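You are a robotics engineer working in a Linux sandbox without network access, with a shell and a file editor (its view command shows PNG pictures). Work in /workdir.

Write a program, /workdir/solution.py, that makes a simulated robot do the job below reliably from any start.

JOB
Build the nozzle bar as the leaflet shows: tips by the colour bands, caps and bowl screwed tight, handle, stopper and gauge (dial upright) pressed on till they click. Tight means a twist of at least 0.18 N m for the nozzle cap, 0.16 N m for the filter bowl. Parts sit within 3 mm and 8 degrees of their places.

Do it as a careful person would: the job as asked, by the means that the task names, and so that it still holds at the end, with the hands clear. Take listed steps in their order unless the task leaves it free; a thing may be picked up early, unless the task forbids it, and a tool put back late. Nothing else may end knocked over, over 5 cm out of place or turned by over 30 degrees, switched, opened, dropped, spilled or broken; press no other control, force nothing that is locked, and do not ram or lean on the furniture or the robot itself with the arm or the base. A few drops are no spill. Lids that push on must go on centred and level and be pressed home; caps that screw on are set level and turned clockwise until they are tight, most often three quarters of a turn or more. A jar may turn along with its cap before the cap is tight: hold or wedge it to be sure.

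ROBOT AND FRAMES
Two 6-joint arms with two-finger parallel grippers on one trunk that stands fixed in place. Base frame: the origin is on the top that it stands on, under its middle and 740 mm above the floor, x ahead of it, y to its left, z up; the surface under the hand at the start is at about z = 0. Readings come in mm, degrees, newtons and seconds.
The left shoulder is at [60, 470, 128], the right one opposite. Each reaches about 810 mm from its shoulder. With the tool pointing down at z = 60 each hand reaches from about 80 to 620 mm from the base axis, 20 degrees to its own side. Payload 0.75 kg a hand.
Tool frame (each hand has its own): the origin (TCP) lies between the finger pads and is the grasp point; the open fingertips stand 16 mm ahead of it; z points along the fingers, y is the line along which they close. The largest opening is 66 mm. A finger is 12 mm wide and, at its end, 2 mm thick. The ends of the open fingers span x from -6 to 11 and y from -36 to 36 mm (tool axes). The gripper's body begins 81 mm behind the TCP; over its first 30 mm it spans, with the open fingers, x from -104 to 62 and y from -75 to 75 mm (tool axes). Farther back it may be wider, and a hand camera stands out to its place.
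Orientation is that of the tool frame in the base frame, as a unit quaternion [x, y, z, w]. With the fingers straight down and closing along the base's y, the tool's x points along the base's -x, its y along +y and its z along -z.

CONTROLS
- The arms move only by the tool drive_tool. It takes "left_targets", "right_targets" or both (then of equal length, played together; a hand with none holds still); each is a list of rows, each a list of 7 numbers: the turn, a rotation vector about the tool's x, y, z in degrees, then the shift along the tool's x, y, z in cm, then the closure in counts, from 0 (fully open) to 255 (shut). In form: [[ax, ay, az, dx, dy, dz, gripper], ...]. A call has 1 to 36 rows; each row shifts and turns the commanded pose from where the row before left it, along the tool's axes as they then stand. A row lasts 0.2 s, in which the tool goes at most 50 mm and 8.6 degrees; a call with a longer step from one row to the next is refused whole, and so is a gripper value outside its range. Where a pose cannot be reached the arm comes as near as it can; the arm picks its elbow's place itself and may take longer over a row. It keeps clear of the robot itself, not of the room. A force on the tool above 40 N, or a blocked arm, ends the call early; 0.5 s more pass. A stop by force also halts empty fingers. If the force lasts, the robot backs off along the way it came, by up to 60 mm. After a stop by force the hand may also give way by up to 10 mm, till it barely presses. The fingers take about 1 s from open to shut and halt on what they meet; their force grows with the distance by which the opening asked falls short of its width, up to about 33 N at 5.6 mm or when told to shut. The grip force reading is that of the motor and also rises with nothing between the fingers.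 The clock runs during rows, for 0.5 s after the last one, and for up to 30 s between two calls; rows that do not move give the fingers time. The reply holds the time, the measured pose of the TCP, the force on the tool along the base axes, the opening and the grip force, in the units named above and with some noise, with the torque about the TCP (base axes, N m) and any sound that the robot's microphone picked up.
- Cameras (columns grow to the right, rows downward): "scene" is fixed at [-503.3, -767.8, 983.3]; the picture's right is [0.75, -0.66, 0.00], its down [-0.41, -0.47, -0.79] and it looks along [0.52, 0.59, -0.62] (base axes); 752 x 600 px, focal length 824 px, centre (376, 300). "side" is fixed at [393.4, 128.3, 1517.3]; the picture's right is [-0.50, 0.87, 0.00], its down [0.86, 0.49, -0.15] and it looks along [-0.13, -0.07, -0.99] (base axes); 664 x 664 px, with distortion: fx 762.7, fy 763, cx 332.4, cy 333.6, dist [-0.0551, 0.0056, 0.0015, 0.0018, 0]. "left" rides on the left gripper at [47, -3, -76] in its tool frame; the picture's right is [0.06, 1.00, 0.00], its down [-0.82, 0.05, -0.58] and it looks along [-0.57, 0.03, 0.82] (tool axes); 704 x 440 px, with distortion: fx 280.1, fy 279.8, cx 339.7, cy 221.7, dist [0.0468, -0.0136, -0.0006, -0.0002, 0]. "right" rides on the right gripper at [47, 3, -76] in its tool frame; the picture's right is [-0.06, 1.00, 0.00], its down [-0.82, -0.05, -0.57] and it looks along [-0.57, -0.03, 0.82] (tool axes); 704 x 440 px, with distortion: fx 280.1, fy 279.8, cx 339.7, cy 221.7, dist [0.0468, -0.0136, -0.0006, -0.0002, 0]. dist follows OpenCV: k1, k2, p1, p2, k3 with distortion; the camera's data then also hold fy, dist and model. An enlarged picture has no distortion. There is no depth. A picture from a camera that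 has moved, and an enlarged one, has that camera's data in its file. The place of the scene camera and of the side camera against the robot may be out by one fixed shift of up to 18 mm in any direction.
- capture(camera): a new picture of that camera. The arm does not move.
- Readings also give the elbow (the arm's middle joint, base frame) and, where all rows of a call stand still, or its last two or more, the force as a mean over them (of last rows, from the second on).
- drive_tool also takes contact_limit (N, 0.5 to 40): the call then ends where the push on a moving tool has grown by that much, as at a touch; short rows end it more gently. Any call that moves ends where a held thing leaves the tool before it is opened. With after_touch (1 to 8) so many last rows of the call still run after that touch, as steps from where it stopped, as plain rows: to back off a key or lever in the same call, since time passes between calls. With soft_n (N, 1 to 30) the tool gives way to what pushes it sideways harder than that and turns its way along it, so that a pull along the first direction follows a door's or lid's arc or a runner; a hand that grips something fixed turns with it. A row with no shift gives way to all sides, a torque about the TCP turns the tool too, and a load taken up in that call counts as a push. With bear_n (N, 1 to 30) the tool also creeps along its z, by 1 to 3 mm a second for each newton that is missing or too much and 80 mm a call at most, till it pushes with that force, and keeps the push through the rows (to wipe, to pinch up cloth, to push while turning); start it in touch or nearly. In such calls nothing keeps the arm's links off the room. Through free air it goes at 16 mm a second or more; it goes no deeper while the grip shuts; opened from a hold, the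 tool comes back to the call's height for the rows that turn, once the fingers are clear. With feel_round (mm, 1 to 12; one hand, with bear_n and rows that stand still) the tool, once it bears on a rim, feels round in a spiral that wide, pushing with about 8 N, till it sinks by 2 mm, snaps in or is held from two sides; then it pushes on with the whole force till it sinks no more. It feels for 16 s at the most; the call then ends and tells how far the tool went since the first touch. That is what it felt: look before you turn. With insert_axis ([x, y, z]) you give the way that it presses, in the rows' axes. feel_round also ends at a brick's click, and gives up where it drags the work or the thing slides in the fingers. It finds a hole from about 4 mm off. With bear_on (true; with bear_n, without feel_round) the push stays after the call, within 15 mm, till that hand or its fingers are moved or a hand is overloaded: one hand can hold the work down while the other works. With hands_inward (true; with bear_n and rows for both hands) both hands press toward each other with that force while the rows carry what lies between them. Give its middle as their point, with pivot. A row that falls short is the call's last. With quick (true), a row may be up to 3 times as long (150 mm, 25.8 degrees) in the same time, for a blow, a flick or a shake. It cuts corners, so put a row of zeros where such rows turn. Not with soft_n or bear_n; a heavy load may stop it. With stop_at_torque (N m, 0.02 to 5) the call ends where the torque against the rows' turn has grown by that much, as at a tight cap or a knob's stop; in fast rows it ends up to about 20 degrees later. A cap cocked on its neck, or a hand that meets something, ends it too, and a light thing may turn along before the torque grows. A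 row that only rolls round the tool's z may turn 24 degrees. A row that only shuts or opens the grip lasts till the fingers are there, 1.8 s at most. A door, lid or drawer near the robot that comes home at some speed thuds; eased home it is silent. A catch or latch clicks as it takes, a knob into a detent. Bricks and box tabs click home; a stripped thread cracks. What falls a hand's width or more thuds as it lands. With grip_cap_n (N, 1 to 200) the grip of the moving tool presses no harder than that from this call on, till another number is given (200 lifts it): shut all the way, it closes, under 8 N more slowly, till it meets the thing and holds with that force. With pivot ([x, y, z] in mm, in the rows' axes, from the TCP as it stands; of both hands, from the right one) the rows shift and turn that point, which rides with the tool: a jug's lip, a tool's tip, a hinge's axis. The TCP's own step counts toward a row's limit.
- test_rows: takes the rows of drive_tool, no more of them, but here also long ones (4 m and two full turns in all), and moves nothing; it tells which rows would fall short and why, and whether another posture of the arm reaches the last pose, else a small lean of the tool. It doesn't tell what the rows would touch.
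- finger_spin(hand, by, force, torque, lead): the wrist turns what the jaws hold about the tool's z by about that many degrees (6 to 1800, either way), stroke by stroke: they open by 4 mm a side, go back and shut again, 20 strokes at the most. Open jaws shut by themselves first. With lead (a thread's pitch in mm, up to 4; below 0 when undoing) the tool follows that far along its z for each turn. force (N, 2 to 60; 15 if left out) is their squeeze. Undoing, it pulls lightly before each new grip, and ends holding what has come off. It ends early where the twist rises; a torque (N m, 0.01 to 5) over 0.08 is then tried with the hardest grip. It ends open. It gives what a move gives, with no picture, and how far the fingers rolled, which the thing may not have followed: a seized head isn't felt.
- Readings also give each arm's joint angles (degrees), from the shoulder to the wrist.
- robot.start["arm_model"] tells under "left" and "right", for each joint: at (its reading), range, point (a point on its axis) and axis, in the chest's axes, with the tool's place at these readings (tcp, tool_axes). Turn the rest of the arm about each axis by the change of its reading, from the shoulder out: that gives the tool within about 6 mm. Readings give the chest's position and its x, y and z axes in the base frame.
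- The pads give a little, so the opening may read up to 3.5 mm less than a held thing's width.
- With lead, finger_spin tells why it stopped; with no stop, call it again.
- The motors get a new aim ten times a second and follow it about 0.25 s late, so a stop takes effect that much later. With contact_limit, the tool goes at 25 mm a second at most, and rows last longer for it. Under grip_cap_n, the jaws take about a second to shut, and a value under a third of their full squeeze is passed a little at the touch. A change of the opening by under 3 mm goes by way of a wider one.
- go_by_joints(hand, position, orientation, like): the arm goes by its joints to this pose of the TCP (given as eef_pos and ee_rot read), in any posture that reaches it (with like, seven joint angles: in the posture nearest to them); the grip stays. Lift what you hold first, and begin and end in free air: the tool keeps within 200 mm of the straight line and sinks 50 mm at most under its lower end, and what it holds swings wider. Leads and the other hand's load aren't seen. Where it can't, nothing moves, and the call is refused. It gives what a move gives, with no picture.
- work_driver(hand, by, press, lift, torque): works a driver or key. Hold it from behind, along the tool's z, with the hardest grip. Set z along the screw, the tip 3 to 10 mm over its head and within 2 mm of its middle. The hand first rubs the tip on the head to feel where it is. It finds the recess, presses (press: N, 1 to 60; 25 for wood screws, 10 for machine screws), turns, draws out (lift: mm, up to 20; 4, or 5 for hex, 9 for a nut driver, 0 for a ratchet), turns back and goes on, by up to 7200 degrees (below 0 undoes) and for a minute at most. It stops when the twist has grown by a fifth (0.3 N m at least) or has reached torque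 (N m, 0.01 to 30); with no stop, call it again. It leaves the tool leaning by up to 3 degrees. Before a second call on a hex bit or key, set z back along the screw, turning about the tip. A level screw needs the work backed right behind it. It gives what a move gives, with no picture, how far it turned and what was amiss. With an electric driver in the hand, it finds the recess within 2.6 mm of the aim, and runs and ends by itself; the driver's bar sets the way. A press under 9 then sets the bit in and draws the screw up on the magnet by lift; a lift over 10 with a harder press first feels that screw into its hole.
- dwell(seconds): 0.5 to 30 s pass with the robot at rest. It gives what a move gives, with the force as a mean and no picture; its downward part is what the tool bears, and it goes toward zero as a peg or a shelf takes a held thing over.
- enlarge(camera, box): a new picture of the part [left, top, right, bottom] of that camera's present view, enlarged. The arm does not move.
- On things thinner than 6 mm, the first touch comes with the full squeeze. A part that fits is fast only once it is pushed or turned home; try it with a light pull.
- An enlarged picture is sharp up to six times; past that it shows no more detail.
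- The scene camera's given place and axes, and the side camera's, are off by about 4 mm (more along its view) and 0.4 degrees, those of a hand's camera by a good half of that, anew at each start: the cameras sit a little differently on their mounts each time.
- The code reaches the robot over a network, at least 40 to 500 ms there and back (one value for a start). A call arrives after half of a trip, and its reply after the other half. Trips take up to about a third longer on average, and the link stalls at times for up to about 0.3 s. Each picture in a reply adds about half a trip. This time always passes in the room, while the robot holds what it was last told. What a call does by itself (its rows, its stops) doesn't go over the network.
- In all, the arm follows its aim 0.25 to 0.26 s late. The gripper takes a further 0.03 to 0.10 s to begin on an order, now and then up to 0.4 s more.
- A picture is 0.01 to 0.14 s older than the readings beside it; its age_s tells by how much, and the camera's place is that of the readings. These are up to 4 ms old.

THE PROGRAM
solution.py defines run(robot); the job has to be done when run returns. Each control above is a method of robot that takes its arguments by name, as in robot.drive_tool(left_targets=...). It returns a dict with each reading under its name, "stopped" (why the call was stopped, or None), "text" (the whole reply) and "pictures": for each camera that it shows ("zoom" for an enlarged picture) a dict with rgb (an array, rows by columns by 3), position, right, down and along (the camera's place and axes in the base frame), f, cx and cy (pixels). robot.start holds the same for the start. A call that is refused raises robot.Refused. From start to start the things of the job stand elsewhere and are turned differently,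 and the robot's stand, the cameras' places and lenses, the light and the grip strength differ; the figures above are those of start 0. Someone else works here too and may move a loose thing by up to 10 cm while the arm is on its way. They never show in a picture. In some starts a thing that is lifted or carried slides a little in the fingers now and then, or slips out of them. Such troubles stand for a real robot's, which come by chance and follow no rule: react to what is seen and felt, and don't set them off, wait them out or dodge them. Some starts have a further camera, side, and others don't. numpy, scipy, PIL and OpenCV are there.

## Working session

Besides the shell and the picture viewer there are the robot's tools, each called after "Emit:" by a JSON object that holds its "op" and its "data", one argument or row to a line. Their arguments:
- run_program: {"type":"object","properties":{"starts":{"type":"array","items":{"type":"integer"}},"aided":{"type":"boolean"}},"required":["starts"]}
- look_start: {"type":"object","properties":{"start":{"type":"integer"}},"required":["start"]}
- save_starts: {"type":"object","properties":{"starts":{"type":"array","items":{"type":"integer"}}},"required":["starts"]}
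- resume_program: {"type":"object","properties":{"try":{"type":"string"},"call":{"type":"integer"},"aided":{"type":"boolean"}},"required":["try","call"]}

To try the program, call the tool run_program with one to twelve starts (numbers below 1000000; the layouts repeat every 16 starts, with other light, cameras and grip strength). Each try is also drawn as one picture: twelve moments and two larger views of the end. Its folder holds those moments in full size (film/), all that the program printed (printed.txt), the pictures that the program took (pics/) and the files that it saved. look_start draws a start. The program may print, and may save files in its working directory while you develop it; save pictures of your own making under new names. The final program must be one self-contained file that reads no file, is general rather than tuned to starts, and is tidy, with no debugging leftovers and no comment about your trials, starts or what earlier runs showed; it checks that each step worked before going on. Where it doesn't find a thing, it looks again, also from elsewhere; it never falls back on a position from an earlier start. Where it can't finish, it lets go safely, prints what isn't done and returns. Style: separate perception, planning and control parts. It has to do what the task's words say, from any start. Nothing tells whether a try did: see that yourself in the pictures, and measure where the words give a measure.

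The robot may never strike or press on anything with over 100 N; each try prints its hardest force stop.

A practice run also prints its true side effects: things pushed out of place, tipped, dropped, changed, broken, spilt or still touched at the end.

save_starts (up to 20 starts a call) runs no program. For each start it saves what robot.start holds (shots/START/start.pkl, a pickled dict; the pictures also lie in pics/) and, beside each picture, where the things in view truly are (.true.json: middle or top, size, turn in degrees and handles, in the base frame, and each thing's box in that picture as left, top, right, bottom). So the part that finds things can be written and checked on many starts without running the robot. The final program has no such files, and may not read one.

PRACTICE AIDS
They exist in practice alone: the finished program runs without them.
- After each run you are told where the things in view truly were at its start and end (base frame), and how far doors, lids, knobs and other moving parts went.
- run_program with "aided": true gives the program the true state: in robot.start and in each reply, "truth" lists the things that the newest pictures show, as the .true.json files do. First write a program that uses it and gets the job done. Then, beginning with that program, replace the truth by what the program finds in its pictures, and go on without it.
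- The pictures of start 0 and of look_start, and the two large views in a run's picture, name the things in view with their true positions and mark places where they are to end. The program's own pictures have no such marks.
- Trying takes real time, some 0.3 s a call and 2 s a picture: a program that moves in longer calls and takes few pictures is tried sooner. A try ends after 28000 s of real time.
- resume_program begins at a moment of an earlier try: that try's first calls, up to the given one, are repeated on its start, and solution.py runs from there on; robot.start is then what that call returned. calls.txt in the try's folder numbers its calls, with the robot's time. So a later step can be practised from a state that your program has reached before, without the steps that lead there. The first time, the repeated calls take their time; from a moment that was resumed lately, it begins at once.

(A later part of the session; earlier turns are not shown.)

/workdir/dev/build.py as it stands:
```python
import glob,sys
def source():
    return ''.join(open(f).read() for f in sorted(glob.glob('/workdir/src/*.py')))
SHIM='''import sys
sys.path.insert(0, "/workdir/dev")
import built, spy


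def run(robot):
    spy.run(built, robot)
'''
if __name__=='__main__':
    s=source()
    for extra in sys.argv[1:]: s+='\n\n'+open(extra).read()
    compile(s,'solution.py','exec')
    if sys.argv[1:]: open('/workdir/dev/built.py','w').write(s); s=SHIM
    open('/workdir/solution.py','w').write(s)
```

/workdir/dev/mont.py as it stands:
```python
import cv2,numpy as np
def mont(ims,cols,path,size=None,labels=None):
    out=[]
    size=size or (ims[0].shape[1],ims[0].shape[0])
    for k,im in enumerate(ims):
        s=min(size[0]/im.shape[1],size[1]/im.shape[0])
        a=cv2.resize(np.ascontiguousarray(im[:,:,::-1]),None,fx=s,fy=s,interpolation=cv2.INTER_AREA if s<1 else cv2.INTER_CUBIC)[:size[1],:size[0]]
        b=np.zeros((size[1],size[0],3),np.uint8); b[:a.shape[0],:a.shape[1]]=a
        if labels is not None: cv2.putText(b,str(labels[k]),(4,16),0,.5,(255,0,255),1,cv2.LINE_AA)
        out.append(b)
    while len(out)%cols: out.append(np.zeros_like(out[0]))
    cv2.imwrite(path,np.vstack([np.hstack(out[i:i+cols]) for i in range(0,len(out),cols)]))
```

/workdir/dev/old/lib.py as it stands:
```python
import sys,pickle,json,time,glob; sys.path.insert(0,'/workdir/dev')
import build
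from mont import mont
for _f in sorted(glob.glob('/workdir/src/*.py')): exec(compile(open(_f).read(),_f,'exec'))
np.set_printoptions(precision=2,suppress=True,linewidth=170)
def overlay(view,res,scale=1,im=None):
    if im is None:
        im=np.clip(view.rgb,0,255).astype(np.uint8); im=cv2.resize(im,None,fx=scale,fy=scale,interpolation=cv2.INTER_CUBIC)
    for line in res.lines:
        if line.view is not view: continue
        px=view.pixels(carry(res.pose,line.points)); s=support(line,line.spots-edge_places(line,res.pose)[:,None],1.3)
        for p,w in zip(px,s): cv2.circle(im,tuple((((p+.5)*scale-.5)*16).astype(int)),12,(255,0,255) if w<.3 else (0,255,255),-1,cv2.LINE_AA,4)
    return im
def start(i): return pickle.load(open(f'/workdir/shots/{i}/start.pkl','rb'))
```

```bash
cd /workdir; cat src/70_arm* src/75_crew* src/78_turner*
```

```text
# ======================================================================================
# Control: one arm and its camera
# ======================================================================================

class Setback(Exception):
    """Something didn't go as planned; the step is begun again from what is seen then."""


# How far each joint may hang in its gears.
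GEAR_PLAY = np.array([0.3, 0.2, 0.2, 0.3, 0.3, 0.4]) * DEG
FULL_GRIP = 200


def closure_for(opening):
    return int(round(255 * (1 - np.clip(opening / FULL_OPENING, 0, 1))))


class Arm:
    """An arm with what is known of its true place: the base's pose in the world, an offset for each
    joint's reading, and the camera's mount. Its paths are lists of joint readings."""

    def __init__(self, robot, hand):
        self.robot, self.hand = robot, hand
        start = robot.start
        shoulder = np.add(start["chest position"], start["arm_model"][hand]["point"][1])
        self.linkage = Linkage(shoulder.round(), hand == "left")
        self.base, self.offsets = np.eye(4), np.zeros(6)
        self.doubt = np.diag(np.r_[np.diag(spread((15, 15, 2), (0.1, 0.1, 1))),
                                   (np.array([1.5, 1.5, 1.5, 3, 3, 3]) * DEG) ** 2])
        self.trail, self.closure, self.sounds = np.zeros(6), 0, ""
        self.note(start)
        self.lens = View(start["pictures"][hand])
        self.mount = inverse(self.linkage.pose(self.angles)) @ self.lens.camera

    def note(self, reply):
        """Takes in a reply's readings; the tool's pose sharpens those of the joints."""
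        self.reply = reply
        angles = np.delete(self.read("joint angles"), 2) * DEG
        told = frame(self.read("eef_pos"), Rotation.from_quat(self.read("ee_rot")).as_matrix())
        slopes, weights = self.linkage.jacobian(angles), np.linalg.inv(spread(0.1, 0.04))
        self.angles = angles + np.linalg.solve(slopes.T @ weights @ slopes + np.eye(6) / (0.03 * DEG) ** 2,
                                               slopes.T @ weights @ change(self.linkage.pose(angles), told))
        self.opening = float(self.read("opening"))
        self.sounds += "".join(line for line in reply.get("text", "").splitlines() if line.startswith("heard"))
        return reply

    def read(self, name):
        return np.array(self.reply[f"{self.hand}_{name}"], float)

    # ----- where it is

    def pose(self, angles):
        return self.base @ self.linkage.pose(angles + self.offsets)

    def angles_for(self, tool):
        return self.linkage.angles(inverse(self.base) @ tool) - self.offsets

    @property
    def tool(self):
        return self.pose(self.angles)

    @property
    def camera(self):
        return self.tool @ self.mount

    def slopes(self, thing):
        """How a thing's pose, as the camera sees it, changes with the base's pose and the offsets."""
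        joints = adjoint(inverse(thing) @ self.tool) @ self.linkage.jacobian(self.angles + self.offsets)
        return -np.c_[adjoint(inverse(thing) @ self.base), joints]

    def looseness(self, thing):
        """The covariance of a thing's pose in the camera's axes that no calibration removes."""
        joints = self.slopes(thing)[:, 6:] * GEAR_PLAY
        lever = adjoint(inverse(thing) @ self.camera)
        return joints @ joints.T + lever @ spread(0.5, 0.25) @ lever.T

    def uncertainty(self, thing):
        slopes = self.slopes(thing)
        return slopes @ self.doubt @ slopes.T + self.looseness(thing)

    def calibrate(self, thing, found):
        """Learns from a fit of a thing whose pose in the world is known."""
        slopes = self.slopes(thing)
        noise = self.looseness(thing) + found.covariance
        gain = self.doubt @ slopes.T @ np.linalg.inv(slopes @ self.doubt @ slopes.T + noise)
        step = gain @ change(thing, found.pose)
        self.base, self.offsets = self.base @ nudge(step[:6]), self.offsets + step[6:]
        self.doubt = self.doubt - gain @ slopes @ self.doubt

    # ----- looking

    def view(self, picture):
        view = View(picture, self.lens.table)
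        view.camera, view.riders = self.camera, placed(finger_solids(self.opening, *FINGER_BULK), inverse(self.mount))
        return view

    def picture(self):
        self.lens = self.view(self.robot.capture(camera=self.hand)["pictures"][self.hand])
        return self.lens

    def close_up(self, points, zoom=2.0):
        """An enlarged picture about the middle of some points in the world."""
        self.lens.camera = self.camera
        pixels = self.lens.pixels(points)
        half = self.lens.size / zoom / 2
        middle = np.clip((pixels.min(0) + pixels.max(0)) / 2, half, self.lens.size - half)
        reply = self.robot.enlarge(camera=self.hand, box=[int(v) for v in (*middle - half, *middle + half)])
        return self.view(reply["pictures"]["zoom"])

    def find_mount(self):
        """Measures where the camera sits on the hand, from a picture of the fingers."""
        self.open_to(30)
        view = self.close_up([carry(self.tool, (4, 0, 8))], 3)
        view.riders = []
        found = fit(view, finger_solids(self.opening, *FINGER_OUTLINE), self.tool, spread(2.5, 0.2))
        if found.score > 0.1:
            self.mount[:3, 3] = carry(inverse(found.pose), view.eye)
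        self.open_to(FULL_OPENING)

    # ----- moving

    def call(self, control, **arguments):
        try:
            return self.note(control(**arguments))
        except self.robot.Refused as refusal:
            raise Setback(str(refusal)) from refusal

    def drive(self, rows, **options):
        return self.call(self.robot.drive_tool, **{f"{self.hand}_targets": rows}, **options)

    def rest(self, count):
        return [[0, 0, 0, 0, 0, 0, self.closure]] * count

    def rows(self, path, stride):
        """Rows along a path that lead each joint by its friction, and the lead they end with."""
        corners = np.array([self.angles, *path])
        lengths = [max(np.linalg.norm(step[:3]) / stride, np.linalg.norm(step[3:]) / (stride * 0.17 * DEG), 1e-6)
                   for step in (change(self.linkage.pose(a), self.linkage.pose(b)) for a, b in zip(corners, path))]
        marks = np.r_[0, np.cumsum(lengths)]
        count = max(int(np.ceil(marks[-1])), 1) + (2 if marks[-1] > 2 else 0)
        pace = np.cumsum(np.minimum(np.minimum(np.arange(1, count + 1), np.arange(count, 0, -1)), 3))
        way = np.array([np.interp(pace / pace[-1] * marks[-1], marks, joint) for joint in corners.T]).T
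        rows, trail, last, friction = [], self.trail, self.angles, self.linkage.friction(path[-1])
        command = self.linkage.pose(last + trail)
        for angles in way:
            moving = np.abs(angles - last) > 0.15 * friction
            trail, last = np.where(moving, np.sign(angles - last) * friction, trail), np.where(moving, angles, last)
            step = change(command, self.linkage.pose(last + trail))
            command = command @ nudge(step)
            rows.append([*map(float, step[3:] / DEG), *map(float, step[:3] / 10), self.closure])
        return rows, trail

    def follow(self, path, stride=35.0, **options):
        """Goes along a path, at most a stride in a row; tells why it was stopped, if it was."""
        rows, trail = self.rows(path, stride)
        short = np.abs(path[-1] - self.angles).max() < 2 * DEG
        rows += self.rest(1)
        for first in range(0, len(rows), 36):
            stopped = self.drive(rows[first:first + 36], **options)["stopped"]
            if stopped:
                self.trail = np.zeros(6)
                return stopped
        friction = self.linkage.friction(self.angles)
        self.trail = np.clip(trail + path[-1] - self.angles, -friction, friction) if short else trail
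        return None

    def line(self, goal, start=None):
        """The straight path to a pose."""
        start = self.tool if start is None else start
        step = change(start, goal)
        count = int(np.linalg.norm(step[:3]) / 8 + np.linalg.norm(step[3:]) / (3 * DEG)) + 1
        return [self.angles_for(blend(start, goal, (k + 1) / count)) for k in range(count)]

    def glide(self, goal, stride):
        """Goes straight to a pose, leaning the tool if it is out of reach otherwise."""
        goal = within_reach(self, goal)
        if goal is None:
            raise Setback("a pose is out of reach")
        return self.follow(self.line(goal), stride)

    def swing_to(self, goal):
        """Goes to a pose by the joints, high over the table."""
        self.follow(np.linspace(self.angles, self.angles_for(goal), 8)[1:])

    def miss(self, goal, point):
        return carry(goal, point) - carry(self.tool, point)

    def trim(self, goal, point, upward):
        """Moves a point of the tool to its goal by few joints: sideways by the wrist, upward by the shoulder."""
        tool, joints = self.tool, [1, 3, 4, 5] if upward else [3, 4, 5]
        slopes = adjoint(frame(R=tool[:3, :3]) @ frame(-np.asarray(point))) @ self.linkage.jacobian(
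            self.angles + self.offsets)[:, joints]
        wanted = np.r_[self.miss(goal, point), rotvec(goal[:3, :3] @ tool[:3, :3].T)]
        weights, angles = np.array([1, 1, upward, 5, 5, 5]), self.angles.copy()
        angles[joints] += np.linalg.lstsq(slopes * weights[:, None], wanted * weights, rcond=None)[0]
        return self.follow([angles], 10.0)

    def settle(self, goal, point=(0, 0, 0), sideways=0.7, upward=1.5):
        """Brings a point of the tool to where it lies at the goal, against the joints' friction."""
        for _ in range(6):
            miss = self.miss(goal, point)
            askew = np.linalg.norm(change(self.tool, goal)[3:])
            if np.hypot(*miss[:2]) > 3.5 or abs(miss[2]) > 6 or askew > 2 * DEG:
                stopped = self.follow(self.line(goal), 12.0)
            elif np.hypot(*miss[:2]) > sideways or abs(miss[2]) > upward:
                stopped = self.trim(goal, point, abs(miss[2]) > upward)
            else:
                return
            if stopped:
                raise Setback(stopped)

    def shift(self, way, count, **options):
        """Shifts the command by a vector of the world, whether or not the tool can follow."""
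        step = way @ self.tool[:3, :3] / count / 10
        return self.drive([[0, 0, 0, *map(float, step), self.closure]] * count + self.rest(2), **options)["stopped"]

    def feel_in(self, way):
        """Presses a held part on its socket's rim and feels round for the hole."""
        self.drive(self.rest(3), bear_n=4, feel_round=4, insert_axis=[float(v) for v in way @ self.tool[:3, :3]])
        self.trail = np.zeros(6)

    @property
    def roll(self):
        """The last joint's angle, counted about the tool's z."""
        return self.angles[5] * self.linkage.signs[5]

    @property
    def twist(self):
        """The torque with which the hand turns about the tool's z."""
        return -self.read("wrist_torque") @ self.tool[:3, 2]

    def roll_by(self, angle, opening, pitch=0.0, **options):
        """Sets the fingers, then rolls the tool along a thread of this pitch; tells how far it went."""
        count, before = int(abs(angle) / (22 * DEG)) + 1, self.roll
        first, self.closure = closure_for(opening) != self.closure, closure_for(opening)
        row = [0, 0, float(angle / count / DEG), 0, 0, float(pitch * angle / count / (20 * np.pi)), self.closure]
        if self.drive(self.rest(first) + [row] * count + self.rest(1), **options)["stopped"]:
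            self.trail = np.zeros(6)
        return self.roll - before

    def open_to(self, width):
        if closure_for(width) != self.closure:
            self.closure = closure_for(width)
            self.drive(self.rest(1), grip_cap_n=FULL_GRIP)

    def grip(self):
        self.closure = 255
        self.drive(self.rest(2), grip_cap_n=FULL_GRIP)


# ======================================================================================
# Control: getting about and looking about
# ======================================================================================

def side_of(arm):
    return 1 if arm.hand == "left" else -1


def own_side(arm, x, y, z, turn_deg=0):
    """A pose with the fingers straight down, given for the left arm and mirrored for the right."""
    return frame((x, y * side_of(arm), z), rot(EZ * turn_deg * DEG * side_of(arm)) @ np.diag([-1, 1, -1]))


def parking(arm):
    return own_side(arm, 290, 440, 260)


class Crew:
    """Both arms with what they know of the table: they get about and look about, one at a time."""

    def __init__(self, robot):
        self.robot = robot
        self.arms = [Arm(robot, hand) for hand in ("left", "right")]
        self.cameras = [name for name in ("scene", "side") if name in robot.start["pictures"]]
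        self.world = self.planner = None

    # ----- getting about

    def travel(self, arm, goal, load=None):
        for other in self.arms:
            if other is not arm:
                self.park(other)
        self.move(arm, goal, load)

    def park(self, arm):
        if np.linalg.norm(arm.miss(parking(arm), (0, 0, 0))) > 60:
            self.move(arm, parking(arm))

    def move(self, arm, goal, load=None):
        goal = within_reach(arm, goal)
        path = None if goal is None else self.planner.route(arm, goal, load)
        if path is None:
            raise Setback("no clear way for the arm")
        stopped = arm.follow(path)
        if stopped:
            raise Setback(stopped)

    # ----- the survey

    def fixed_views(self):
        return [View(self.robot.capture(camera=name)["pictures"][name]) for name in self.cameras]

    def survey(self):
        """Finds the bar, the rack and the leaflet, and calibrates both arms on the bar."""
        for arm in self.arms:
            arm.swing_to(parking(arm))
            arm.find_mount()
        views = self.fixed_views()
        guess = spot_bar(views)
        views += [self.first_sight(arm, guess) for arm in self.arms]
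        world = self.world
        world.rack, world.leaflet = self.along_bar(spot_rack(views)), spot_leaflet(views)
        views = []
        for arm in self.arms:
            for y, z, turn in ((110, 170, -60), (200, 160, 90)):
                self.travel(arm, world.bar @ own_side(arm, -20, y, z, turn))
                views.append(self.calibrated_picture(arm))
        world.set_bands(band_colours(views, world.bar))
        bar = placed(world.bar_model, world.bar)
        world.base = blend(*(arm.base for arm in self.arms), 0.5)
        world.rack = fit_level(views, RACK, self.along_bar(spot_rack(views)), 5, 1, bar)
        world.leaflet = fit_level(views, LEAFLET, world.leaflet, 15, 4, bar)
        for view in views:
            world.take_stock(view)

    def along_bar(self, pose):
        """The pose, turned so that its y points the same way as the bar's."""
        return pose @ frame(R=rot(EZ * np.pi * (pose[:3, 1] @ self.world.bar[:3, 1] < 0)))

    def first_sight(self, arm, guess):
        """Looks for the bar from high up, near a guess and anywhere else, and calibrates on it."""
        for x, y, turn in ((220, 200, -10), (160, 300, -35), (300, 330, -60)):
            arm.swing_to(own_side(arm, x, y, 250, turn))
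            view = arm.picture()
            fits = []
            for pose in [self.world.bar] if self.world else (guess, spot_bar([view])):
                bands = self.world.bands if self.world else band_colours([view], pose)
                fits.append(fit(view, bar_solids(bands), pose, arm.uncertainty(pose), passes=4))
            found = max(fits, key=lambda option: option.score * min(option.count, 300))
            if found.score > 0.25:
                if not self.world:
                    if np.linalg.norm(found.pose[:3, 3] - guess[:3, 3]) > 70:
                        guess = frame((*found.pose[:2, 3], 0), rot(EZ * heading(found.pose[:3, 0])))
                    self.world = World(guess, band_colours([view], found.pose))
                    self.planner = Planner(self.world, self.arms)
                arm.calibrate(self.world.bar, found)
                view.camera = arm.camera
                arm.swing_to(parking(arm))
                return view
        raise Setback("the bar can't be found")

    def calibrated_picture(self, arm):
        """A wide picture; if it shows enough of the bar, the arm is calibrated on it."""
        view = arm.picture()
        found = self.world.fit_bar(view, arm.uncertainty(self.world.bar))
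        if found.score > 0.3 and found.count > 150:
            arm.calibrate(self.world.bar, found)
            view.camera = arm.camera
        return view

    # ----- finding parts

    def look_at(self, point, distance, away_from=None):
        """Takes stock about a point, if an arm can look there."""
        arm, tool = self.planner.vantage(np.asarray(point, float), distance, away_from=away_from)
        if arm:
            self.travel(arm, tool)
            arm.open_to(FULL_OPENING)
            self.world.take_stock(self.calibrated_picture(arm))

    def search(self, enough, near=None, thorough=False):
        """Looks over the table until enough is found; a thorough search looks closer, from two sides."""
        xs, ys = (60, 200, 340, 480, 620), np.arange(540, -541, -180)
        if not thorough:
            xs, ys = (130, 330, 530), (470, 200, -200, -470)
        points = [np.array([x, y, 0.0]) for number, y in enumerate(ys) for x in xs[::1 if number % 2 else -1]]
        if near is not None:
            points.sort(key=lambda point: np.linalg.norm(point - near))
        obstacles = Obstacles(self.world.furniture)
        for away_from in (EX, -EX) if thorough else (None,):
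            for point in points:
                if enough():
                    return
                if obstacles.gap(np.array([point + 20 * EZ]), np.zeros(1)) > -15:
                    with contextlib.suppress(Setback):
                        self.look_at(point, 150 if thorough else 200, away_from)

    def examine(self, arm, part):
        """Looks closely at a part that is expected under the hand; what is found takes its place."""
        world = self.world
        view = arm.close_up([part.middle])
        if world.in_pocket(part) and pocket_is_filled(view, world.rack, world.solids(part)) is not False:
            return part
        world.forget(part)
        kinds = [kind for kind in KINDS if kind.paint == part.kind.paint]
        found = recognise(view, view.pixels(part.middle), kinds, world.solids(), world.rack, closely=True)
        if found:
            read_dial(view, found)
            world.loose.append(found)
        else:
            world.mirages.append(part)
        return found

    def pinpoint(self, arm, part):
        """The pose of a part just under the fingers, as this arm sees it."""
        world = self.world
        view = arm.close_up([part.middle])
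        if world.in_pocket(part):
            return fit(view, RACK, world.rack, arm.uncertainty(world.rack), part.solids).pose @ STOPPER_POCKET
        doubt = 4 if part in world.fitted else 2.7
        found = refit(view, part, world.solids(part), doubt)
        if found.score < 0.15 or np.linalg.norm(carry(found.pose, part.kind.middle) - part.middle) > 3 * doubt:
            raise Setback(f"the {part.kind.name} has moved")
        return found.pose


# ======================================================================================
# Control: screwing
# ======================================================================================

THREAD_PITCH = 2.0
TIGHT_TWIST, LEAST_TWIST = 0.28, 0.2  # N m beyond the wrist's friction: aimed at, and accepted if the pads slip
# Width times squeeze, in N mm, at which the pads slip before a thread is strained.
RUNNING_CLUTCH, TIGHTENING_CLUTCH = 640.0, 950.0


class Turner:
    """Turns a part on its thread in strokes between two rolls of the wrist, and counts the angle."""

    def __init__(self, arm, width, stroke, wound):
        self.arm, self.width, self.wound = arm, width, wound
        self.first, self.last = stroke
        self.drags, self.start = [0.09], (arm.tool, arm.roll, wound)

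    def go_back(self, roll):
        """Rolls the open fingers back, and brings them to the height to which the part has sunk."""
        arm, (tool, first_roll, first_wound) = self.arm, self.start
        arm.roll_by(roll - arm.roll, self.width + 9, grip_cap_n=FULL_GRIP)
        sunk = np.clip(THREAD_PITCH * (self.wound - first_wound) / (2 * np.pi), -6, 6)
        arm.settle(lifted(tool, -sunk) @ frame(R=rot(EZ * (arm.roll - first_roll))), sideways=2.5, upward=3.5)

    def turn(self, angle, **options):
        self.wound += self.arm.roll_by(angle, 0, THREAD_PITCH, **options)
        if self.arm.opening < self.width - 7:
            raise Setback("the fingers have lost the part")

    @property
    def twist(self):
        return self.arm.twist - np.median(self.drags)

    def undo(self):
        while self.wound > -np.pi:
            self.go_back(self.last)
            self.turn(self.first - self.last)
            if self.arm.reply["stopped"]:
                raise Setback("the part won't come undone")
        self.wound = 0

    def screw_on(self, most):
        """Runs the part on with a light grip and tightens it where it resists; tells whether it is tight."""
        for _ in range(int(most / (self.last - self.first)) + 1):
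            self.go_back(self.first)
            self.turn(self.last - self.first, grip_cap_n=RUNNING_CLUTCH / self.width, stop_at_torque=0.1)
            if not self.arm.reply["stopped"] and self.twist < 0.12:
                self.drags.append(self.arm.twist)
            elif self.tighten():
                return True
        return False

    def tighten(self):
        self.go_back(self.first)
        twists = []
        while len(twists) < 28 and self.arm.roll < self.last:
            self.turn(2.5 * DEG, grip_cap_n=TIGHTENING_CLUTCH / self.width)
            twists.append(self.twist)
            if len(twists) > 2 and np.mean(twists[-3:]) > TIGHT_TWIST:
                return True
            if len(twists) > 9 and np.mean(twists[-4:]) < 0.06:
                return False
        return np.mean(twists[-6:]) > LEAST_TWIST
```

```bash
cd /workdir; cat src/80_fitter* src/90_job*; cat dev/x_log.py dev/lg.py dev/sheet.py
```

```text
# ======================================================================================
# Control: handling the parts
# ======================================================================================

@dataclass(eq=False)
class Step:
    """A part to go into a socket at y along the bar. The heights are those of its foot: where it
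    meets the socket, where it comes to rest by itself and where it is home."""
    name: str
    kind: Kind
    y: float
    entry: float
    rest: float
    home: float
    finish: str = ""
    covers: "Step" = None
    part: Part = None
    done: bool = False
    last_seen: np.ndarray = None
    tries: int = 0
    wound: float = 0.0  # the angle by which its part has been screwed on


class Fitter:
    def __init__(self, crew):
        self.crew, self.world, self.planner = crew, crew.world, crew.planner
        self.grasp = self.load = None

    @property
    def held(self):
        return Part(self.load.kind, self.grasp.arm.tool @ self.grasp.hold, dial_read=self.load.dial_read)

    # ----- picking up

    def approach(self, part, plan):
        """Goes over a part and looks at it, until the grasp that the plan gives fits what is seen."""
        seen_by = None
        for _ in range(4):
            grasp = plan(part)
            if grasp:
                arm, hover = grasp.arm, backed(grasp.tool(part.pose), 50)
                offset = change(arm.tool, hover)
                if arm is seen_by and np.linalg.norm(offset[:3]) < 25 and np.linalg.norm(offset[3:]) < 25 * DEG:
                    return part, grasp
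            elif seen_by:
                break
            else:
                arm, hover = self.planner.vantage(part.middle, 75)
                if not arm:
                    break
            self.crew.travel(arm, hover)
            arm.open_to(FULL_OPENING if not grasp else max(grasp.opening, 40))
            kind, seen_by = part.kind, arm
            part = self.look_again(arm, part)
            if not part or part.kind is not kind:
                raise Setback(f"the {kind.name} isn't where it was")
        self.world.forget(part)
        raise Setback(f"no way to grip the {part.kind.name}")

    def look_again(self, arm, part):
        view = self.crew.calibrated_picture(arm)
        if part in self.world.fitted:
            return part
        self.world.take_stock(view)
        near = [other for other in self.world.loose if other.kind.paint == part.kind.paint
                and np.linalg.norm(other.middle - part.middle) < 25]
        return self.crew.examine(arm, near[0] if near else part)

    def close_in(self, part, grasp):
        """From over a part, brings the open fingers round it and shuts them; tells where it is."""
        arm, kind = grasp.arm, part.kind
        arm.open_to(grasp.opening)
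        arm.glide(backed(grasp.tool(part.pose), 24), 14.0)
        pose = self.crew.pinpoint(arm, part)
        pose = upright(pose) if part in self.world.fitted else pose
        goal = grasp.tool(pose)
        arm.settle(backed(goal, 20), kind.pad, sideways=1.5, upward=5)
        for _ in range(2):
            if arm.miss(goal, kind.pad)[2] < -4:
                arm.follow(arm.line(goal), 8.0)
        if arm.miss(goal, kind.pad)[2] >= -4:
            arm.settle(goal, kind.pad, sideways=1.3, upward=1.3)
            arm.grip()
            if grasp.width - 4.5 < arm.opening < grasp.width + 2:
                grasp.hold = between_fingers(inverse(arm.tool) @ pose, kind)
                return Part(kind, pose, dial_read=part.dial_read)
        self.planner.failures.append((arm, goal))
        arm.open_to(grasp.opening)
        raise Setback(f"the fingers haven't got the {kind.name} as they should")

    def pick(self, part, step):
        step.last_seen = part.middle
        part, grasp = self.approach(part, lambda part: self.planner.choose_grasp(part, step))
        gripped = self.close_in(part, grasp)
        self.world.forget(part)
        self.grasp, self.load, step.part = grasp, gripped, None
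        grasp.arm.glide(lifted(grasp.arm.tool, 40), 12.0)
        self.check_grip()
        self.see_load(grasp.arm.close_up([self.held.middle]))

    @property
    def has_load(self):
        return bool(self.load) and self.grasp.arm.opening > self.grasp.width - 7

    def check_grip(self):
        if not self.has_load:
            raise Setback(f"the {self.load.kind.name} has slipped from the fingers")

    def see_load(self, view):
        """Measures how the part sits in the fingers; it may have slid."""
        held, tool = self.held, self.grasp.arm.tool
        axes = tool @ frame(held.kind.pad)
        fits = [fit(view, held.kind.solids, held.pose, spread_at(held.pose, axes, shift, turn), self.world.solids(),
                    slack=held.kind.slack)
                for shift, turn in (((1, 0.5, 1.2), (0.7, 1.2, 3)), ((3, 0.7, 5), (1.5, 10, 10)))]
        found = fits[1] if fits[1].score > 1.15 * fits[0].score + 0.03 else fits[0]
        self.load.pose = found.pose
        read_dial(view, self.load)
        self.grasp.hold = inverse(tool) @ self.load.pose

    # ----- putting down

    def carry_to(self, pose):
        self.crew.travel(self.grasp.arm, self.grasp.tool(pose), Part(self.load.kind, self.grasp.hold))
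        self.check_grip()

    def release(self):
        """Opens the fingers and backs off; tells where the part was let go."""
        arm, part = self.grasp.arm, self.held
        self.grasp = self.load = None
        arm.open_to(arm.opening + 11)
        self.back_off(arm)
        return part

    def back_off(self, arm):
        arm.glide(backed(arm.tool, 38), 12.0)

    def set_down(self, pose):
        """Looks whether a spot on the table is free, and if so puts the held part there."""
        arm, kind = self.grasp.arm, self.load.kind
        self.carry_to(lifted(pose, 66))
        view = arm.picture()
        self.see_load(arm.close_up([self.held.middle]))
        view.riders += placed(kind.solids, inverse(arm.mount) @ self.grasp.hold)
        self.world.take_stock(view)
        if not self.planner.has_room(self.grasp, kind, pose):
            return False
        arm.settle(self.grasp.tool(lifted(pose, 6)), self.grasp.hold[:3, 3], sideways=3, upward=3)
        arm.glide(self.grasp.tool(lifted(pose, -3.5)), 3.0)
        self.check_grip()
        self.release()
        self.world.loose.append(Part(kind, pose))
        return True

    def sight_socket(self, step):
        """Measures the held part and the bar in one picture; tells the bar's pose."""
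        arm = self.grasp.arm
        view = arm.close_up([self.held.middle, carry(self.world.bar, (0, step.y, step.entry - 15))])
        self.see_load(view)
        found = self.world.fit_bar(view, arm.uncertainty(self.world.bar), self.held.solids)
        if found.score < 0.12:
            raise Setback("the socket can't be made out")
        return found.pose

    def insert(self, step, pose):
        """Aims the held part at its socket by sight and lowers it in; tells whether it went in."""
        arm = self.grasp.arm
        turn = (inverse(self.world.bar) @ pose)[:3, :3]

        def goal(height):
            return self.grasp.tool(bar @ frame((0, step.y, height), turn))

        def foot():
            return (inverse(bar) @ self.held.pose)[2, 3]

        def lower(height):
            arm.follow(arm.line(frame(bar[:3, 2] * (height - foot())) @ arm.tool), 4.0)
            self.check_grip()

        def lower_past(height, rim):
            lower(height)
            if foot() > rim and lean(self.grasp.hold) < 26 * DEG:
                arm.feel_in(-bar[:3, 2])
                lower(height)
            return foot() < rim

        self.carry_to(lifted(pose, step.entry + 18 - step.rest))
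        for _ in range(2):
            bar = self.sight_socket(step)
            if not within_range(arm.angles_for(goal(step.entry + 4)), -4 * DEG):
                return False
            arm.settle(goal(step.entry + 4), self.grasp.hold[:3, 3], sideways=0.6, upward=2.5)
        self.check_grip()
        if lower_past(step.entry - 8, step.entry - 3.2):
            lower_past(step.rest - 2, step.rest + 3 if step.finish == "screw" else np.inf)
            bar = self.sight_socket(step)
            axis = inverse(bar) @ self.held.pose
            offset = carry(axis, (0, 0, step.entry - foot()))[:2] - (0, step.y)
            if foot() < 0.45 * step.entry + 0.55 * step.rest and np.linalg.norm(offset) < 3.5:
                return True
        arm.follow(arm.line(lifted(arm.tool, step.entry + 14 - foot())), 8.0)
        return False

    def press(self, arm):
        """Pushes down till something clicks or the force is high, and eases off; tells whether it clicked."""
        pushed = 0
        while "snap" not in arm.sounds and arm.read("contact_force")[2] < 30 and pushed < 50:
            if arm.shift(-4 * EZ, 2):
                return "snap" in arm.sounds
            pushed += 4
        if pushed:
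            arm.shift(0.85 * pushed * EZ, 4)
        return "snap" in arm.sounds

    def deliver(self, step, socket=True):
        """Takes the held part to its socket, or to where it can be gripped better."""
        arm = self.grasp.arm
        for _ in range(4):
            placing = self.planner.choose_placing(self.grasp, step, self.load.turn_known, socket)
            arm.sounds = ""
            if not placing:
                break
            if not placing.in_socket:
                if self.set_down(placing.pose):
                    return
            elif self.insert(step, placing.pose):
                ready = step.finish == "press" and is_turned_right(self.held, self.world.bar)
                clicked = ready and lean(self.grasp.hold) < 15 * DEG and self.press(arm)
                self.inspect(arm, step, self.release())
                step.done = clicked if step.finish else self.is_home(step)
                return
        raise Setback(f"the {step.kind.name} doesn't go in")

    def inspect(self, arm, step, part):
        """Sees how a part that was let go sits in its socket, and notes that."""
        world, kind = self.world, step.kind
        world.forget(step.part)
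        step.part, step.last_seen = None, part.middle
        view = arm.close_up([part.middle])
        bar = world.fit_bar(view, arm.uncertainty(world.bar), part.solids).pose
        view.camera = world.bar @ inverse(bar) @ view.camera
        pose = world.bar @ inverse(bar) @ part.pose
        seated = world.bar @ frame((0, step.y, step.rest), rot(EZ * heading((inverse(world.bar) @ pose)[:3, 0])))
        found = max((fit(view, kind.solids, guess, spread_at(guess, guess @ frame((0, 0, step.entry - step.rest)),
                                                             (0.7, 0.7, 3), (turn, turn, 5)), world.solids(), slack=kind.slack)
                     for guess, turn in ((seated, 1), (pose, 3))), key=lambda option: option.score)
        if found.score < 0.12:
            raise Setback(f"the {kind.name} isn't in its socket")
        step.part = Part(kind, found.pose)
        read_dial(view, step.part)
        world.fitted.append(step.part)

    def revisit(self, step, part):
        """Looks whether a part is in its step's socket, and notes what is seen."""
        arm, tool = self.planner.vantage(carry(self.world.bar, (0, step.y, step.rest + step.kind.height)), 45)
        if arm:
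            self.crew.travel(arm, tool)
            arm.open_to(FULL_OPENING)
            step.done = False
            self.inspect(arm, step, part)
            step.done = not step.finish and self.is_home(step)

    def is_home(self, step):
        pose = inverse(self.world.bar) @ step.part.pose
        return pose[2, 3] < step.home + 2.5 and tilt(pose) < 6 * DEG

    # ----- making fast

    def grip_seated(self, step, deeper=0):
        def plan(part):
            grasps = self.planner.grasps(part, self.planner.obstacles(part), PITCHES[:4], deeper)
            return min(grasps, key=lambda grasp: grasp.cost + lean(grasp.hold) / DEG, default=None)

        step.part.pose = upright(step.part.pose)
        part, grasp = self.approach(step.part, plan)
        return self.close_in(part, grasp), grasp

    def screw(self, step):
        """Screws a part on till it is tight; what an earlier try has wound on is undone first."""
        part, grasp = self.grip_seated(step, deeper=4.5)
        arm, due = grasp.arm, (step.rest - step.home) / THREAD_PITCH * 2 * np.pi
        stroke = self.planner.stroke(arm, step.part, min(grasp.width + 9, FULL_OPENING))
        if stroke[1] - stroke[0] < 30 * DEG:
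            self.planner.failures.append((arm, arm.tool))
            raise Setback(f"no room to turn the {step.kind.name}")
        turner = Turner(arm, grasp.width, stroke, step.wound)
        try:
            if step.wound:
                turner.undo()
            tight = turner.screw_on(1.5 * due)
        finally:
            step.wound = turner.wound
            arm.open_to(grasp.opening)
        self.back_off(arm)
        self.inspect(arm, step, Part(part.kind, lifted(part.pose, step.home - part.pose[2, 3])))
        step.done = tight and step.wound > 0.6 * due and self.is_home(step)
        if not step.done:
            raise Setback(f"the {step.kind.name} isn't tight and home yet")

    def press_home(self, step):
        part, grasp = self.grip_seated(step)
        grasp.arm.sounds = ""
        clicked = self.press(grasp.arm)
        self.grasp, self.load = grasp, part
        self.inspect(grasp.arm, step, self.release())
        if not clicked:
            raise Setback(f"the {step.kind.name} hasn't clicked")
        step.done = True


# ======================================================================================
# The job
# ======================================================================================

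MOST_TRIES = 21


def job_steps(bands):
    """The leaflet's steps in their order."""
    necks = list(enumerate(NECK_YS, 1))
    strainers = [Step(f"strainer {n}", STRAINER, y, NECK_TOP, 54, 54) for n, y in necks]
    tips = [Step(f"{band} tip {n}", TIPS[band], y, 86, 80, 80, covers=under)
            for (n, y), band, under in zip(necks, bands, strainers)]
    caps = [Step(f"nozzle cap {n}", CAP, y, 105, 74, 68, "screw", under) for (n, y), under in zip(necks, tips)]
    screen = Step("filter screen", SCREEN, FILTER_Y, FILTER_TOP, 56, 56)
    return [strainers, tips, caps, [screen], [Step("filter bowl", BOWL, FILTER_Y, 114, 63.5, 58, "screw", screen)],
            [Step("valve handle", HANDLE, STEM_Y, STEM_TOP, 67, 65, "press")],
            [Step("stopper", STOPPER, STOPPER_Y, PORT_TOP, 56, 54.5, "press")],
            [Step("pressure gauge", GAUGE, GAUGE_Y, PORT_TOP, 56, 54.5, "press")]]


class Job:
    def __init__(self, robot):
        self.crew = Crew(robot)
        self.crew.survey()
        self.world, self.fitter = self.crew.world, Fitter(self.crew)
        self.stages = job_steps(self.world.bands)
        self.steps = list(itertools.chain(*self.stages))

    def stock(self, kind):
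        return [part for part in self.world.loose if part.kind is kind]

    def all_found(self):
        wanted = [step.kind for step in self.steps if not step.part]
        return all(len(self.stock(kind)) >= wanted.count(kind) for kind in wanted)

    def next_step(self):
        for stage in self.stages:
            due = [step for step in stage if not step.done and step.tries < MOST_TRIES
                   and (not step.covers or step.covers.done)]
            if due:
                return due[0]
        return None

    def part_for(self, step):
        """Of the parts that would do, the one that leaves the shortest ways for all like steps."""
        for thorough in (False, True):
            if not self.stock(step.kind):
                self.crew.search(lambda: self.stock(step.kind), step.last_seen, thorough)
        parts = self.stock(step.kind)
        if not parts:
            step.tries += MOST_TRIES // 3
            self.world.mirages.clear()
            raise Setback(f"no {step.kind.name} is to be found")
        steps = [step] + [other for other in self.steps if other.kind is step.kind and not other.part and other is not step]
        costs = np.array([[way_cost(self.crew.arms, part.middle, carry(self.world.bar, (0, other.y, 0)))
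                           + DETOUR_COST * (not stands(part)) for part in parts] for other in steps])
        costs[0] -= 1000
        return parts[linear_sum_assignment(costs)[1][0]]

    def advance(self, step):
        fitter = self.fitter
        if step.part and step.finish == "screw":
            fitter.screw(step)
        elif step.part and step.finish == "press" and is_turned_right(step.part, self.world.bar):
            fitter.press_home(step)
        else:
            fitter.pick(step.part or self.part_for(step), step)
            fitter.deliver(step)

    def recover(self, step):
        """Puts down what is still held, frees the hands, and looks where a part was lost."""
        fitter, lost = self.fitter, None
        for _ in range(2):
            if fitter.has_load:
                with contextlib.suppress(Setback):
                    fitter.deliver(step, socket=False)
        with contextlib.suppress(Setback):
            if fitter.load:
                lost = fitter.held
                step.last_seen = lost.middle
                fitter.release()
        for arm in self.crew.arms:
            with contextlib.suppress(Setback):
                if arm.tool[2, 3] < 130:
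                    arm.open_to(max(arm.opening + 9, 30))
                    fitter.back_off(arm)
        if step.last_seen is not None and not step.part:
            for other in self.exposed_near(step.last_seen):
                with contextlib.suppress(Setback):
                    if other.part or other is step and lost:
                        fitter.revisit(other, other.part or lost)
            with contextlib.suppress(Setback):
                self.crew.look_at(step.last_seen * (1, 1, 0), 170)

    def exposed_near(self, point):
        """The steps near a point whose parts would be neither fast nor covered."""
        return [step for step in self.steps if not (step.finish and step.done)
                and not any(other.covers is step and other.part for other in self.steps)
                and np.linalg.norm((carry(self.world.bar, (0, step.y, 0)) - point)[:2]) < 45]

    def work(self):
        while step := self.next_step():
            step.tries += 1
            try:
                self.advance(step)
            except Setback as setback:
                print(f"{step.name}: {setback}")
                self.recover(step)
        for arm in self.crew.arms:
            with contextlib.suppress(Setback):
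                self.crew.park(arm)


def run(robot):
    try:
        job = Job(robot)
    except Setback as setback:
        print(f"Nothing is done: {setback}")
        return
    job.crew.search(job.all_found)
    job.work()
    undone = [step.name for step in job.steps if not step.done]
    print("Not done: " + ", ".join(undone) if undone else "The nozzle bar is built.")
import pickle, sys, time, json, io, os, inspect as _inspect
np.set_printoptions(precision=1, suppress=True, linewidth=190)
DEV = type('D', (), dict(spy=None, base=0, n=0, depth=0, job=None, images=True))
def log(*a): print('[%d %.0f]' % (DEV.base + DEV.spy.calls, DEV.spy.clock) + ' ' * DEV.depth, *a) if DEV.spy else print(*a)
def show(T): return '%s t%.1f y%.1f' % (T[:3, 3], tilt(T) / DEG, heading(T[:3, 0]) / DEG)
def overlay(view, res, scale=1, im=None):
    if im is None:
        im = np.clip(view.rgb, 0, 255).astype(np.uint8); im = cv2.resize(im, None, fx=scale, fy=scale, interpolation=cv2.INTER_CUBIC)
    line = res.outline
    if line:
        px = view.pixels(carry(res.pose, line.points)); s = line.support(line.gaps(res.pose), 1.3)
        for p, w in zip(px, s): cv2.circle(im, tuple((((p + .5) * scale - .5) * 16).astype(int)), 12, (255, 0, 255) if w < .3 else (0, 255, 255), -1, cv2.LINE_AA, 4)
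    return im
def _shared():
    d = {'K' + k.name: k for k in KINDS}
    for n, s in (('RACK', RACK), ('ROBOT', ROBOT), ('LEAF', LEAFLET), ('BR', BRACKETS), *[('S' + k.name, k.solids) for k in KINDS]):
        d.update({n + str(i): x for i, x in enumerate(s)})
    return d
class _P(pickle.Pickler):
    def persistent_id(s, o):
        if isinstance(o, (Kind, Lathe, Block)): return s.ids.get(id(o))
        if type(o).__name__ == 'Spy' or type(o).__name__ == 'FakeRobot': return 'robot'
        if isinstance(o, np.ndarray) and o.ndim == 3 and o.size > 200000:
            k = 1 if o.dtype == np.uint8 else 1.2
            return ('im', k, cv2.imencode('.png', np.clip(o / k + (k > 1) * .5, 0, 255).astype(np.uint8))[1].tobytes())
        if isinstance(o, type) and o.__name__ in globals() and globals()[o.__name__] is o and o.__module__ == __name__: return 'class:' + o.__name__
class _U(pickle.Unpickler):
    def persistent_load(s, p):
        if isinstance(p, tuple):
            im = cv2.imdecode(np.frombuffer(p[2], np.uint8), -1); return im if p[1] == 1 else im.astype(np.float32) * np.float32(p[1])
        if p == 'robot': return DEV.spy
        if p.startswith('class:'): return globals()[p[6:]]
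        return _shared()[p]
def dump(o, path):
    with open(path, 'wb') as f: p = _P(f); p.ids = {id(v): k for k, v in _shared().items()}; p.dump(o)
def load(path):
    with open(path, 'rb') as f: return _U(f).load()
def _tag(): return '%04d' % (DEV.base + DEV.spy.calls)
def _brief(x):
    if isinstance(x, Part): return '%s@%s' % (x.kind.name, show(x.pose))
    if isinstance(x, Step): return x.name
    if isinstance(x, Arm): return x.hand
    if isinstance(x, Grasp): return 'G(%s lean%.0f w%.0f o%.0f c%.1f)' % (x.arm.hand, lean(x.hold) / DEG, x.width, x.opening, x.cost)
    if isinstance(x, Placing): return 'P(%s %s c%.1f)' % (x.in_socket, show(x.pose), x.cost)
    if isinstance(x, np.ndarray) and x.shape == (4, 4): return show(x)
    if isinstance(x, (tuple, list)) and len(x) < 5: return '(' + ', '.join(map(_brief, x)) + ')'
    if isinstance(x, (float, np.floating)): return '%.2f' % x
    if isinstance(x, (np.ndarray, int, str, bool, np.bool_)) or x is None: return str(x)
    return type(x).__name__
def traced(cls, *names, after=None):
    for name in names:
        if not hasattr(cls, name): continue
        def wrap_(f=getattr(cls, name), name=name):
            def g(s, *a, **k):
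                if not after: log(name, *map(_brief, a))
                DEV.depth += 1; c = time.process_time()
                try: r = f(s, *a, **k)
                finally: DEV.depth -= 1
                c = time.process_time() - c
                if after: log(name, *after(s, a, r), '(%.1fs)' % c if c > 1 else '')
                elif r is not None: log(' =>', name, _brief(r))
                return r
            return g
        setattr(cls, name, wrap_())
_fit = fit
def fit(view, solids, guess, covariance, others=(), **k):
    r = _fit(view, solids, guess, covariance, others, **k)
    names = [f.f_code.co_name for f in _frames()]
    names = [n for n in names if n not in ('<genexpr>', '<listcomp>', 'g', 'refit', 'fit_bar', '<lambda>')]
    if DEV.spy and names[0] != 'recognise':
        DEV.n += 1; name = '%s_%03d_%s' % (_tag(), DEV.n % 1000, names[0])
        log('fit', name[5:], 'score %.2f n %d' % (r.score, r.count), 'chg', change(guess, r.pose) / np.r_[1, 1, 1, DEG, DEG, DEG])
        im = overlay(view, r); cv2.putText(im, '%s %.2f' % (name, r.score), (4, 16), 0, .5, (255, 0, 0), 1, cv2.LINE_AA)
        cv2.imwrite('o%s.jpg' % name, im[:, :, ::-1], [1, 85])
        dump((view, solids, guess, covariance, list(others), k), 'f%s.pkl' % name)
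    return r
def _frames():
    f = sys._getframe(2)
    while f: yield f; f = f.f_back
def draw_parts(view, parts):
    im = np.clip(view.rgb, 0, 255).astype(np.uint8)
    for p in parts:
        if view.holds(view.pixels(p.middle)) and view.local(p.middle)[2] > 20:
            px = view.pixels(carry(p.pose, p.kind.corners)); cv2.polylines(im, [(cv2.convexHull(px.astype(np.float32)) * 16).astype(np.int32)], True, (255, 0, 255), 1, cv2.LINE_AA, 4)
            cv2.putText(im, '%s %.0f' % (p.kind.name.replace('nozzle ', '').replace('filter ', '')[:8], tilt(p.pose) / DEG), tuple(int(v) for v in px.max(0)), 0, .35, (0, 0, 0), 1, cv2.LINE_AA)
    return im
_take = World.take_stock
def take_stock(s, view, *a):
    if not DEV.spy: return _take(s, view, *a)
    DEV.n += 1; name = '%s_%03d_stock' % (_tag(), DEV.n % 1000); dump((s, view), 'f%s.pkl' % name); old = list(s.loose); c = time.process_time()
    _take(s, view, *a)
    new = [p for p in s.loose if p not in old]; lost = [p for p in old if p not in s.loose and not any(np.linalg.norm(p.middle - q.middle) < 12 and q.kind is p.kind for q in new)]
    fresh = [q for q in new if not any(np.linalg.norm(p.middle - q.middle) < 12 and q.kind is p.kind for p in old)]
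    log('stock', name[5:8], '%.1fs' % (time.process_time() - c), len(s.loose), 'new', [_brief(p) for p in fresh], 'lost', [_brief(p) for p in lost])
    im = draw_parts(view, s.loose); cv2.putText(im, name, (4, 16), 0, .5, (255, 0, 0), 1, cv2.LINE_AA); cv2.imwrite('o%s.jpg' % name, im[:, :, ::-1], [1, 85])
World.take_stock = take_stock
_examine = Crew.examine
_close_up = Arm.close_up
def close_up(s, *a, **k):
    DEV.view = _close_up(s, *a, **k); return DEV.view
Arm.close_up = close_up
def examine(s, arm, part, *a):
    r = _examine(s, arm, part, *a)
    DEV.n += 1; name = '%s_%03d_examine' % (_tag(), DEV.n % 1000); dump((s.world, DEV.view, part, r), 'f%s.pkl' % name)
    im = draw_parts(DEV.view, [r] if r else []); cv2.putText(im, name, (4, 16), 0, .5, (255, 0, 0), 1, cv2.LINE_AA); cv2.imwrite('o%s.jpg' % name, im[:, :, ::-1], [1, 85])
    log('examine', name[5:8], _brief(r), 'moved', r and r.middle - part.middle, r and r.dial_read or '')
    return r
Crew.examine = examine
def _state(s, a, r): return 'F', s.read('contact_force'), 'z %.1f open %.1f' % (s.tool[2, 3], s.opening), s.sounds, s.reply.get('stopped') or '', '' if r is None else _brief(r)
traced(Crew, 'survey', 'first_sight', 'look_at', 'move')
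traced(Fitter, 'approach', 'close_in', 'pick', 'set_down', 'insert', 'press', 'inspect', 'screw', 'press_home', 'release', 'put_away', 'unscrew', 'lower')
traced(Planner, 'choose_grasp', 'choose_placing', after=lambda s, a, r: [_brief(r)])
traced(Arm, 'grip', 'shift', 'feel_in', 'spin', after=_state)
traced(Arm, 'settle', after=lambda s, a, r: ['miss', s.miss(a[0], a[1] if len(a) > 1 else (0, 0, 0)), 'F', s.read('contact_force')])
traced(Arm, 'calibrate', after=lambda s, a, r: [s.hand, 'base', show(s.base), 'off', s.offsets / DEG])
traced(Arm, 'find_mount', after=lambda s, a, r: [s.hand, s.mount[:3, 3]])
traced(Job, 'recover')
_advance = Job.advance
def advance(s, step):
    dump(s, 'ck%s.pkl' % _tag()); log('==== ADVANCE', step.name, 'try', step.tries)
    if DEV.stop and DEV.stop(s, step): raise SystemExit
    _advance(s, step)
DEV.stop = None
Job.advance = advance
_run = run
def run(robot):
    DEV.spy = robot
    try:
        if robot.start.get('time_s', 0) > 0.5:
            path = open('/workdir/dev/resume.txt').read().strip(); DEV.base = int(path[-8:-4]); job = load(path)
            for arm in job.crew.arms: arm.note(robot.start)
            job.work()
            print('undone', [s.name for s in job.steps if not s.done])
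        else: _run(robot)
    except SystemExit: pass
    lines = [l.strip() for l in open('log.txt') if not l.startswith(('[', ' '))]
    return ' | '.join(lines)[-900:]
traced(Fitter, 'revisit')
traced(Turner, 'undo')
def _turned(s, a, r): return 'wound %.0f' % (s.wound / DEG), 'twist %.2f' % s.arm.twist, 'F', s.arm.read('contact_force'), s.arm.tool[:3, 3], 'open %.1f' % s.arm.opening, s.arm.sounds, (s.arm.reply['stopped'] or '')[:40]
_turn = Turner.turn
def turn(s, angle, **k):
    _turn(s, angle, **k)
    if abs(angle) > 5 * DEG: log('turn %.0f' % (angle / DEG), *_turned(s, 0, 0))
    else: DEV.tw.append(round(float(s.arm.twist), 2))
Turner.turn = turn; DEV.tw = []
def _tw(s, a, r):
    tw, DEV.tw = DEV.tw, []; return r, 'drag %.2f' % np.median(s.drags), tw, *_turned(s, a, r)
traced(Turner, 'tighten', after=_tw)
import sys,glob,re
# lg.py run from to [-a]
run=glob.glob(f'/workdir/runs/{sys.argv[1]}*')[0]; a,b=int(sys.argv[2]),int(sys.argv[3]); n=0; last=''
for l in open(run+'/log.txt'):
    m=re.match(r'\[(\d+) ',l)
    if m: n=int(m.group(1))
    if not a<=n<=b: continue
    l=re.sub(r' +',' ',l.strip()).replace('[ ','[').replace(' ]',']').replace('nozzle ','').replace('filter ','').replace('pressure ','').replace('valve ','')
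    if '-a' not in sys.argv and (re.search(r'\] (approach|=> approach|pick|close_in|release$|inspect|insert|=> look_at|calibrate|=> insert True)',l) or 'new [] lost []' in l or 'calibrated_picture' in l or ('see_load' in l and 'see_load' in last) or re.search(r'move \w+ \[290',l)): last=''; continue
    last=l; print(l[:190])
import sys,glob,cv2,os
sys.path.insert(0,'/workdir/dev')
from mont import mont
# sheet.py run cols pattern-or-numbers...
run=glob.glob(f'/workdir/runs/{sys.argv[1]}*')[0]; cols=int(sys.argv[2]); fs=[]
for p in sys.argv[3:]:
    fs+=sorted(glob.glob(f'{run}/o*_{int(p):03d}_*.jpg' if p.isdigit() else f'{run}/o*{p}*.jpg'))
w=min(704,2000//cols)
mont([cv2.imread(f)[:,:,::-1] for f in fs],cols,'/workdir/pics/s.png',(w,int(w*440/704)))
print(len(fs))
```

```bash
cd /workdir; ls runs | tail -20; ls runs/023*37* | grep -v '^[fo][0-9]' | grep -v '^ck' | head; cat dev/lib.py; cat dev/ed.py; df -h /workdir | tail -1
```

```text
017_start0
017_start5
018_start0
019_start5
020_start5
021_start0
021_start1
021_start3
021_start5
022_start1
022_start20
023_start32
023_start33
023_start37
023_start38
023_start41
023_start43
023_start45
023_start46
024_start46
calls.txt
film
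film.png
log.txt
pics
printed.txt
solution.py
import sys,pickle,json,time,glob,os; sys.path.insert(0,'/workdir/dev')
import build
from mont import mont
for _f in sorted(glob.glob('/workdir/src/*.py')): exec(compile(open(_f).read(),_f,'exec'))
_log=open('/workdir/dev/x_log.py').read()
exec(compile(_log[:_log.index('def _tag')],'/workdir/dev/x_log.py','exec'))
exec(_log[_log.index('def _brief'):_log.index('def traced')]); exec(_log[_log.index('def draw_parts'):_log.index('_take =')])
np.set_printoptions(precision=2,suppress=True,linewidth=170)
def start(i): return pickle.load(open(f'/workdir/shots/{i}/start.pkl','rb'))
class FakeRobot:
    def __init__(s,i): s.start=start(i)
NAMES={'strainer':STRAINER,'blue nozzle tip':TIPS['blue'],'yellow nozzle tip':TIPS['yellow'],'filter screen':SCREEN,'nozzle cap':CAP,'filter bowl':BOWL,'valve handle':HANDLE,'pressure gauge':GAUGE,'drain stopper':STOPPER}
def true_things(i): return json.load(open(f'/workdir/shots/{i%16}/pics/000_scene.true.json'))['things']
BARS=[(370,95),(420,45),(420,-55),(420,45),(420,45),(370,-5),(420,-5),(370,95),(370,-5),(370,95),(420,95),(420,-55),(420,45),(320,45),(270,-5),(370,-5)]
def true_bar(i): return frame((*BARS[i%16],0))
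brief=_brief
def sub(p,a,b,n=1):
    import glob
    p=glob.glob('/workdir/src/'+p+'*')[0]; s=open(p).read(); assert a in s,(p,a); open(p,'w').write(s.replace(a,b,n))
def between(p,a,b,new):
    import glob
    p=glob.glob('/workdir/src/'+p+'*')[0]; s=open(p).read(); i=s.index(a); j=s.index(b,i+1) if b else len(s); open(p,'w').write(s[:i]+new+s[j:])
/dev/vda        252G  6.6G   75G   9% /
```

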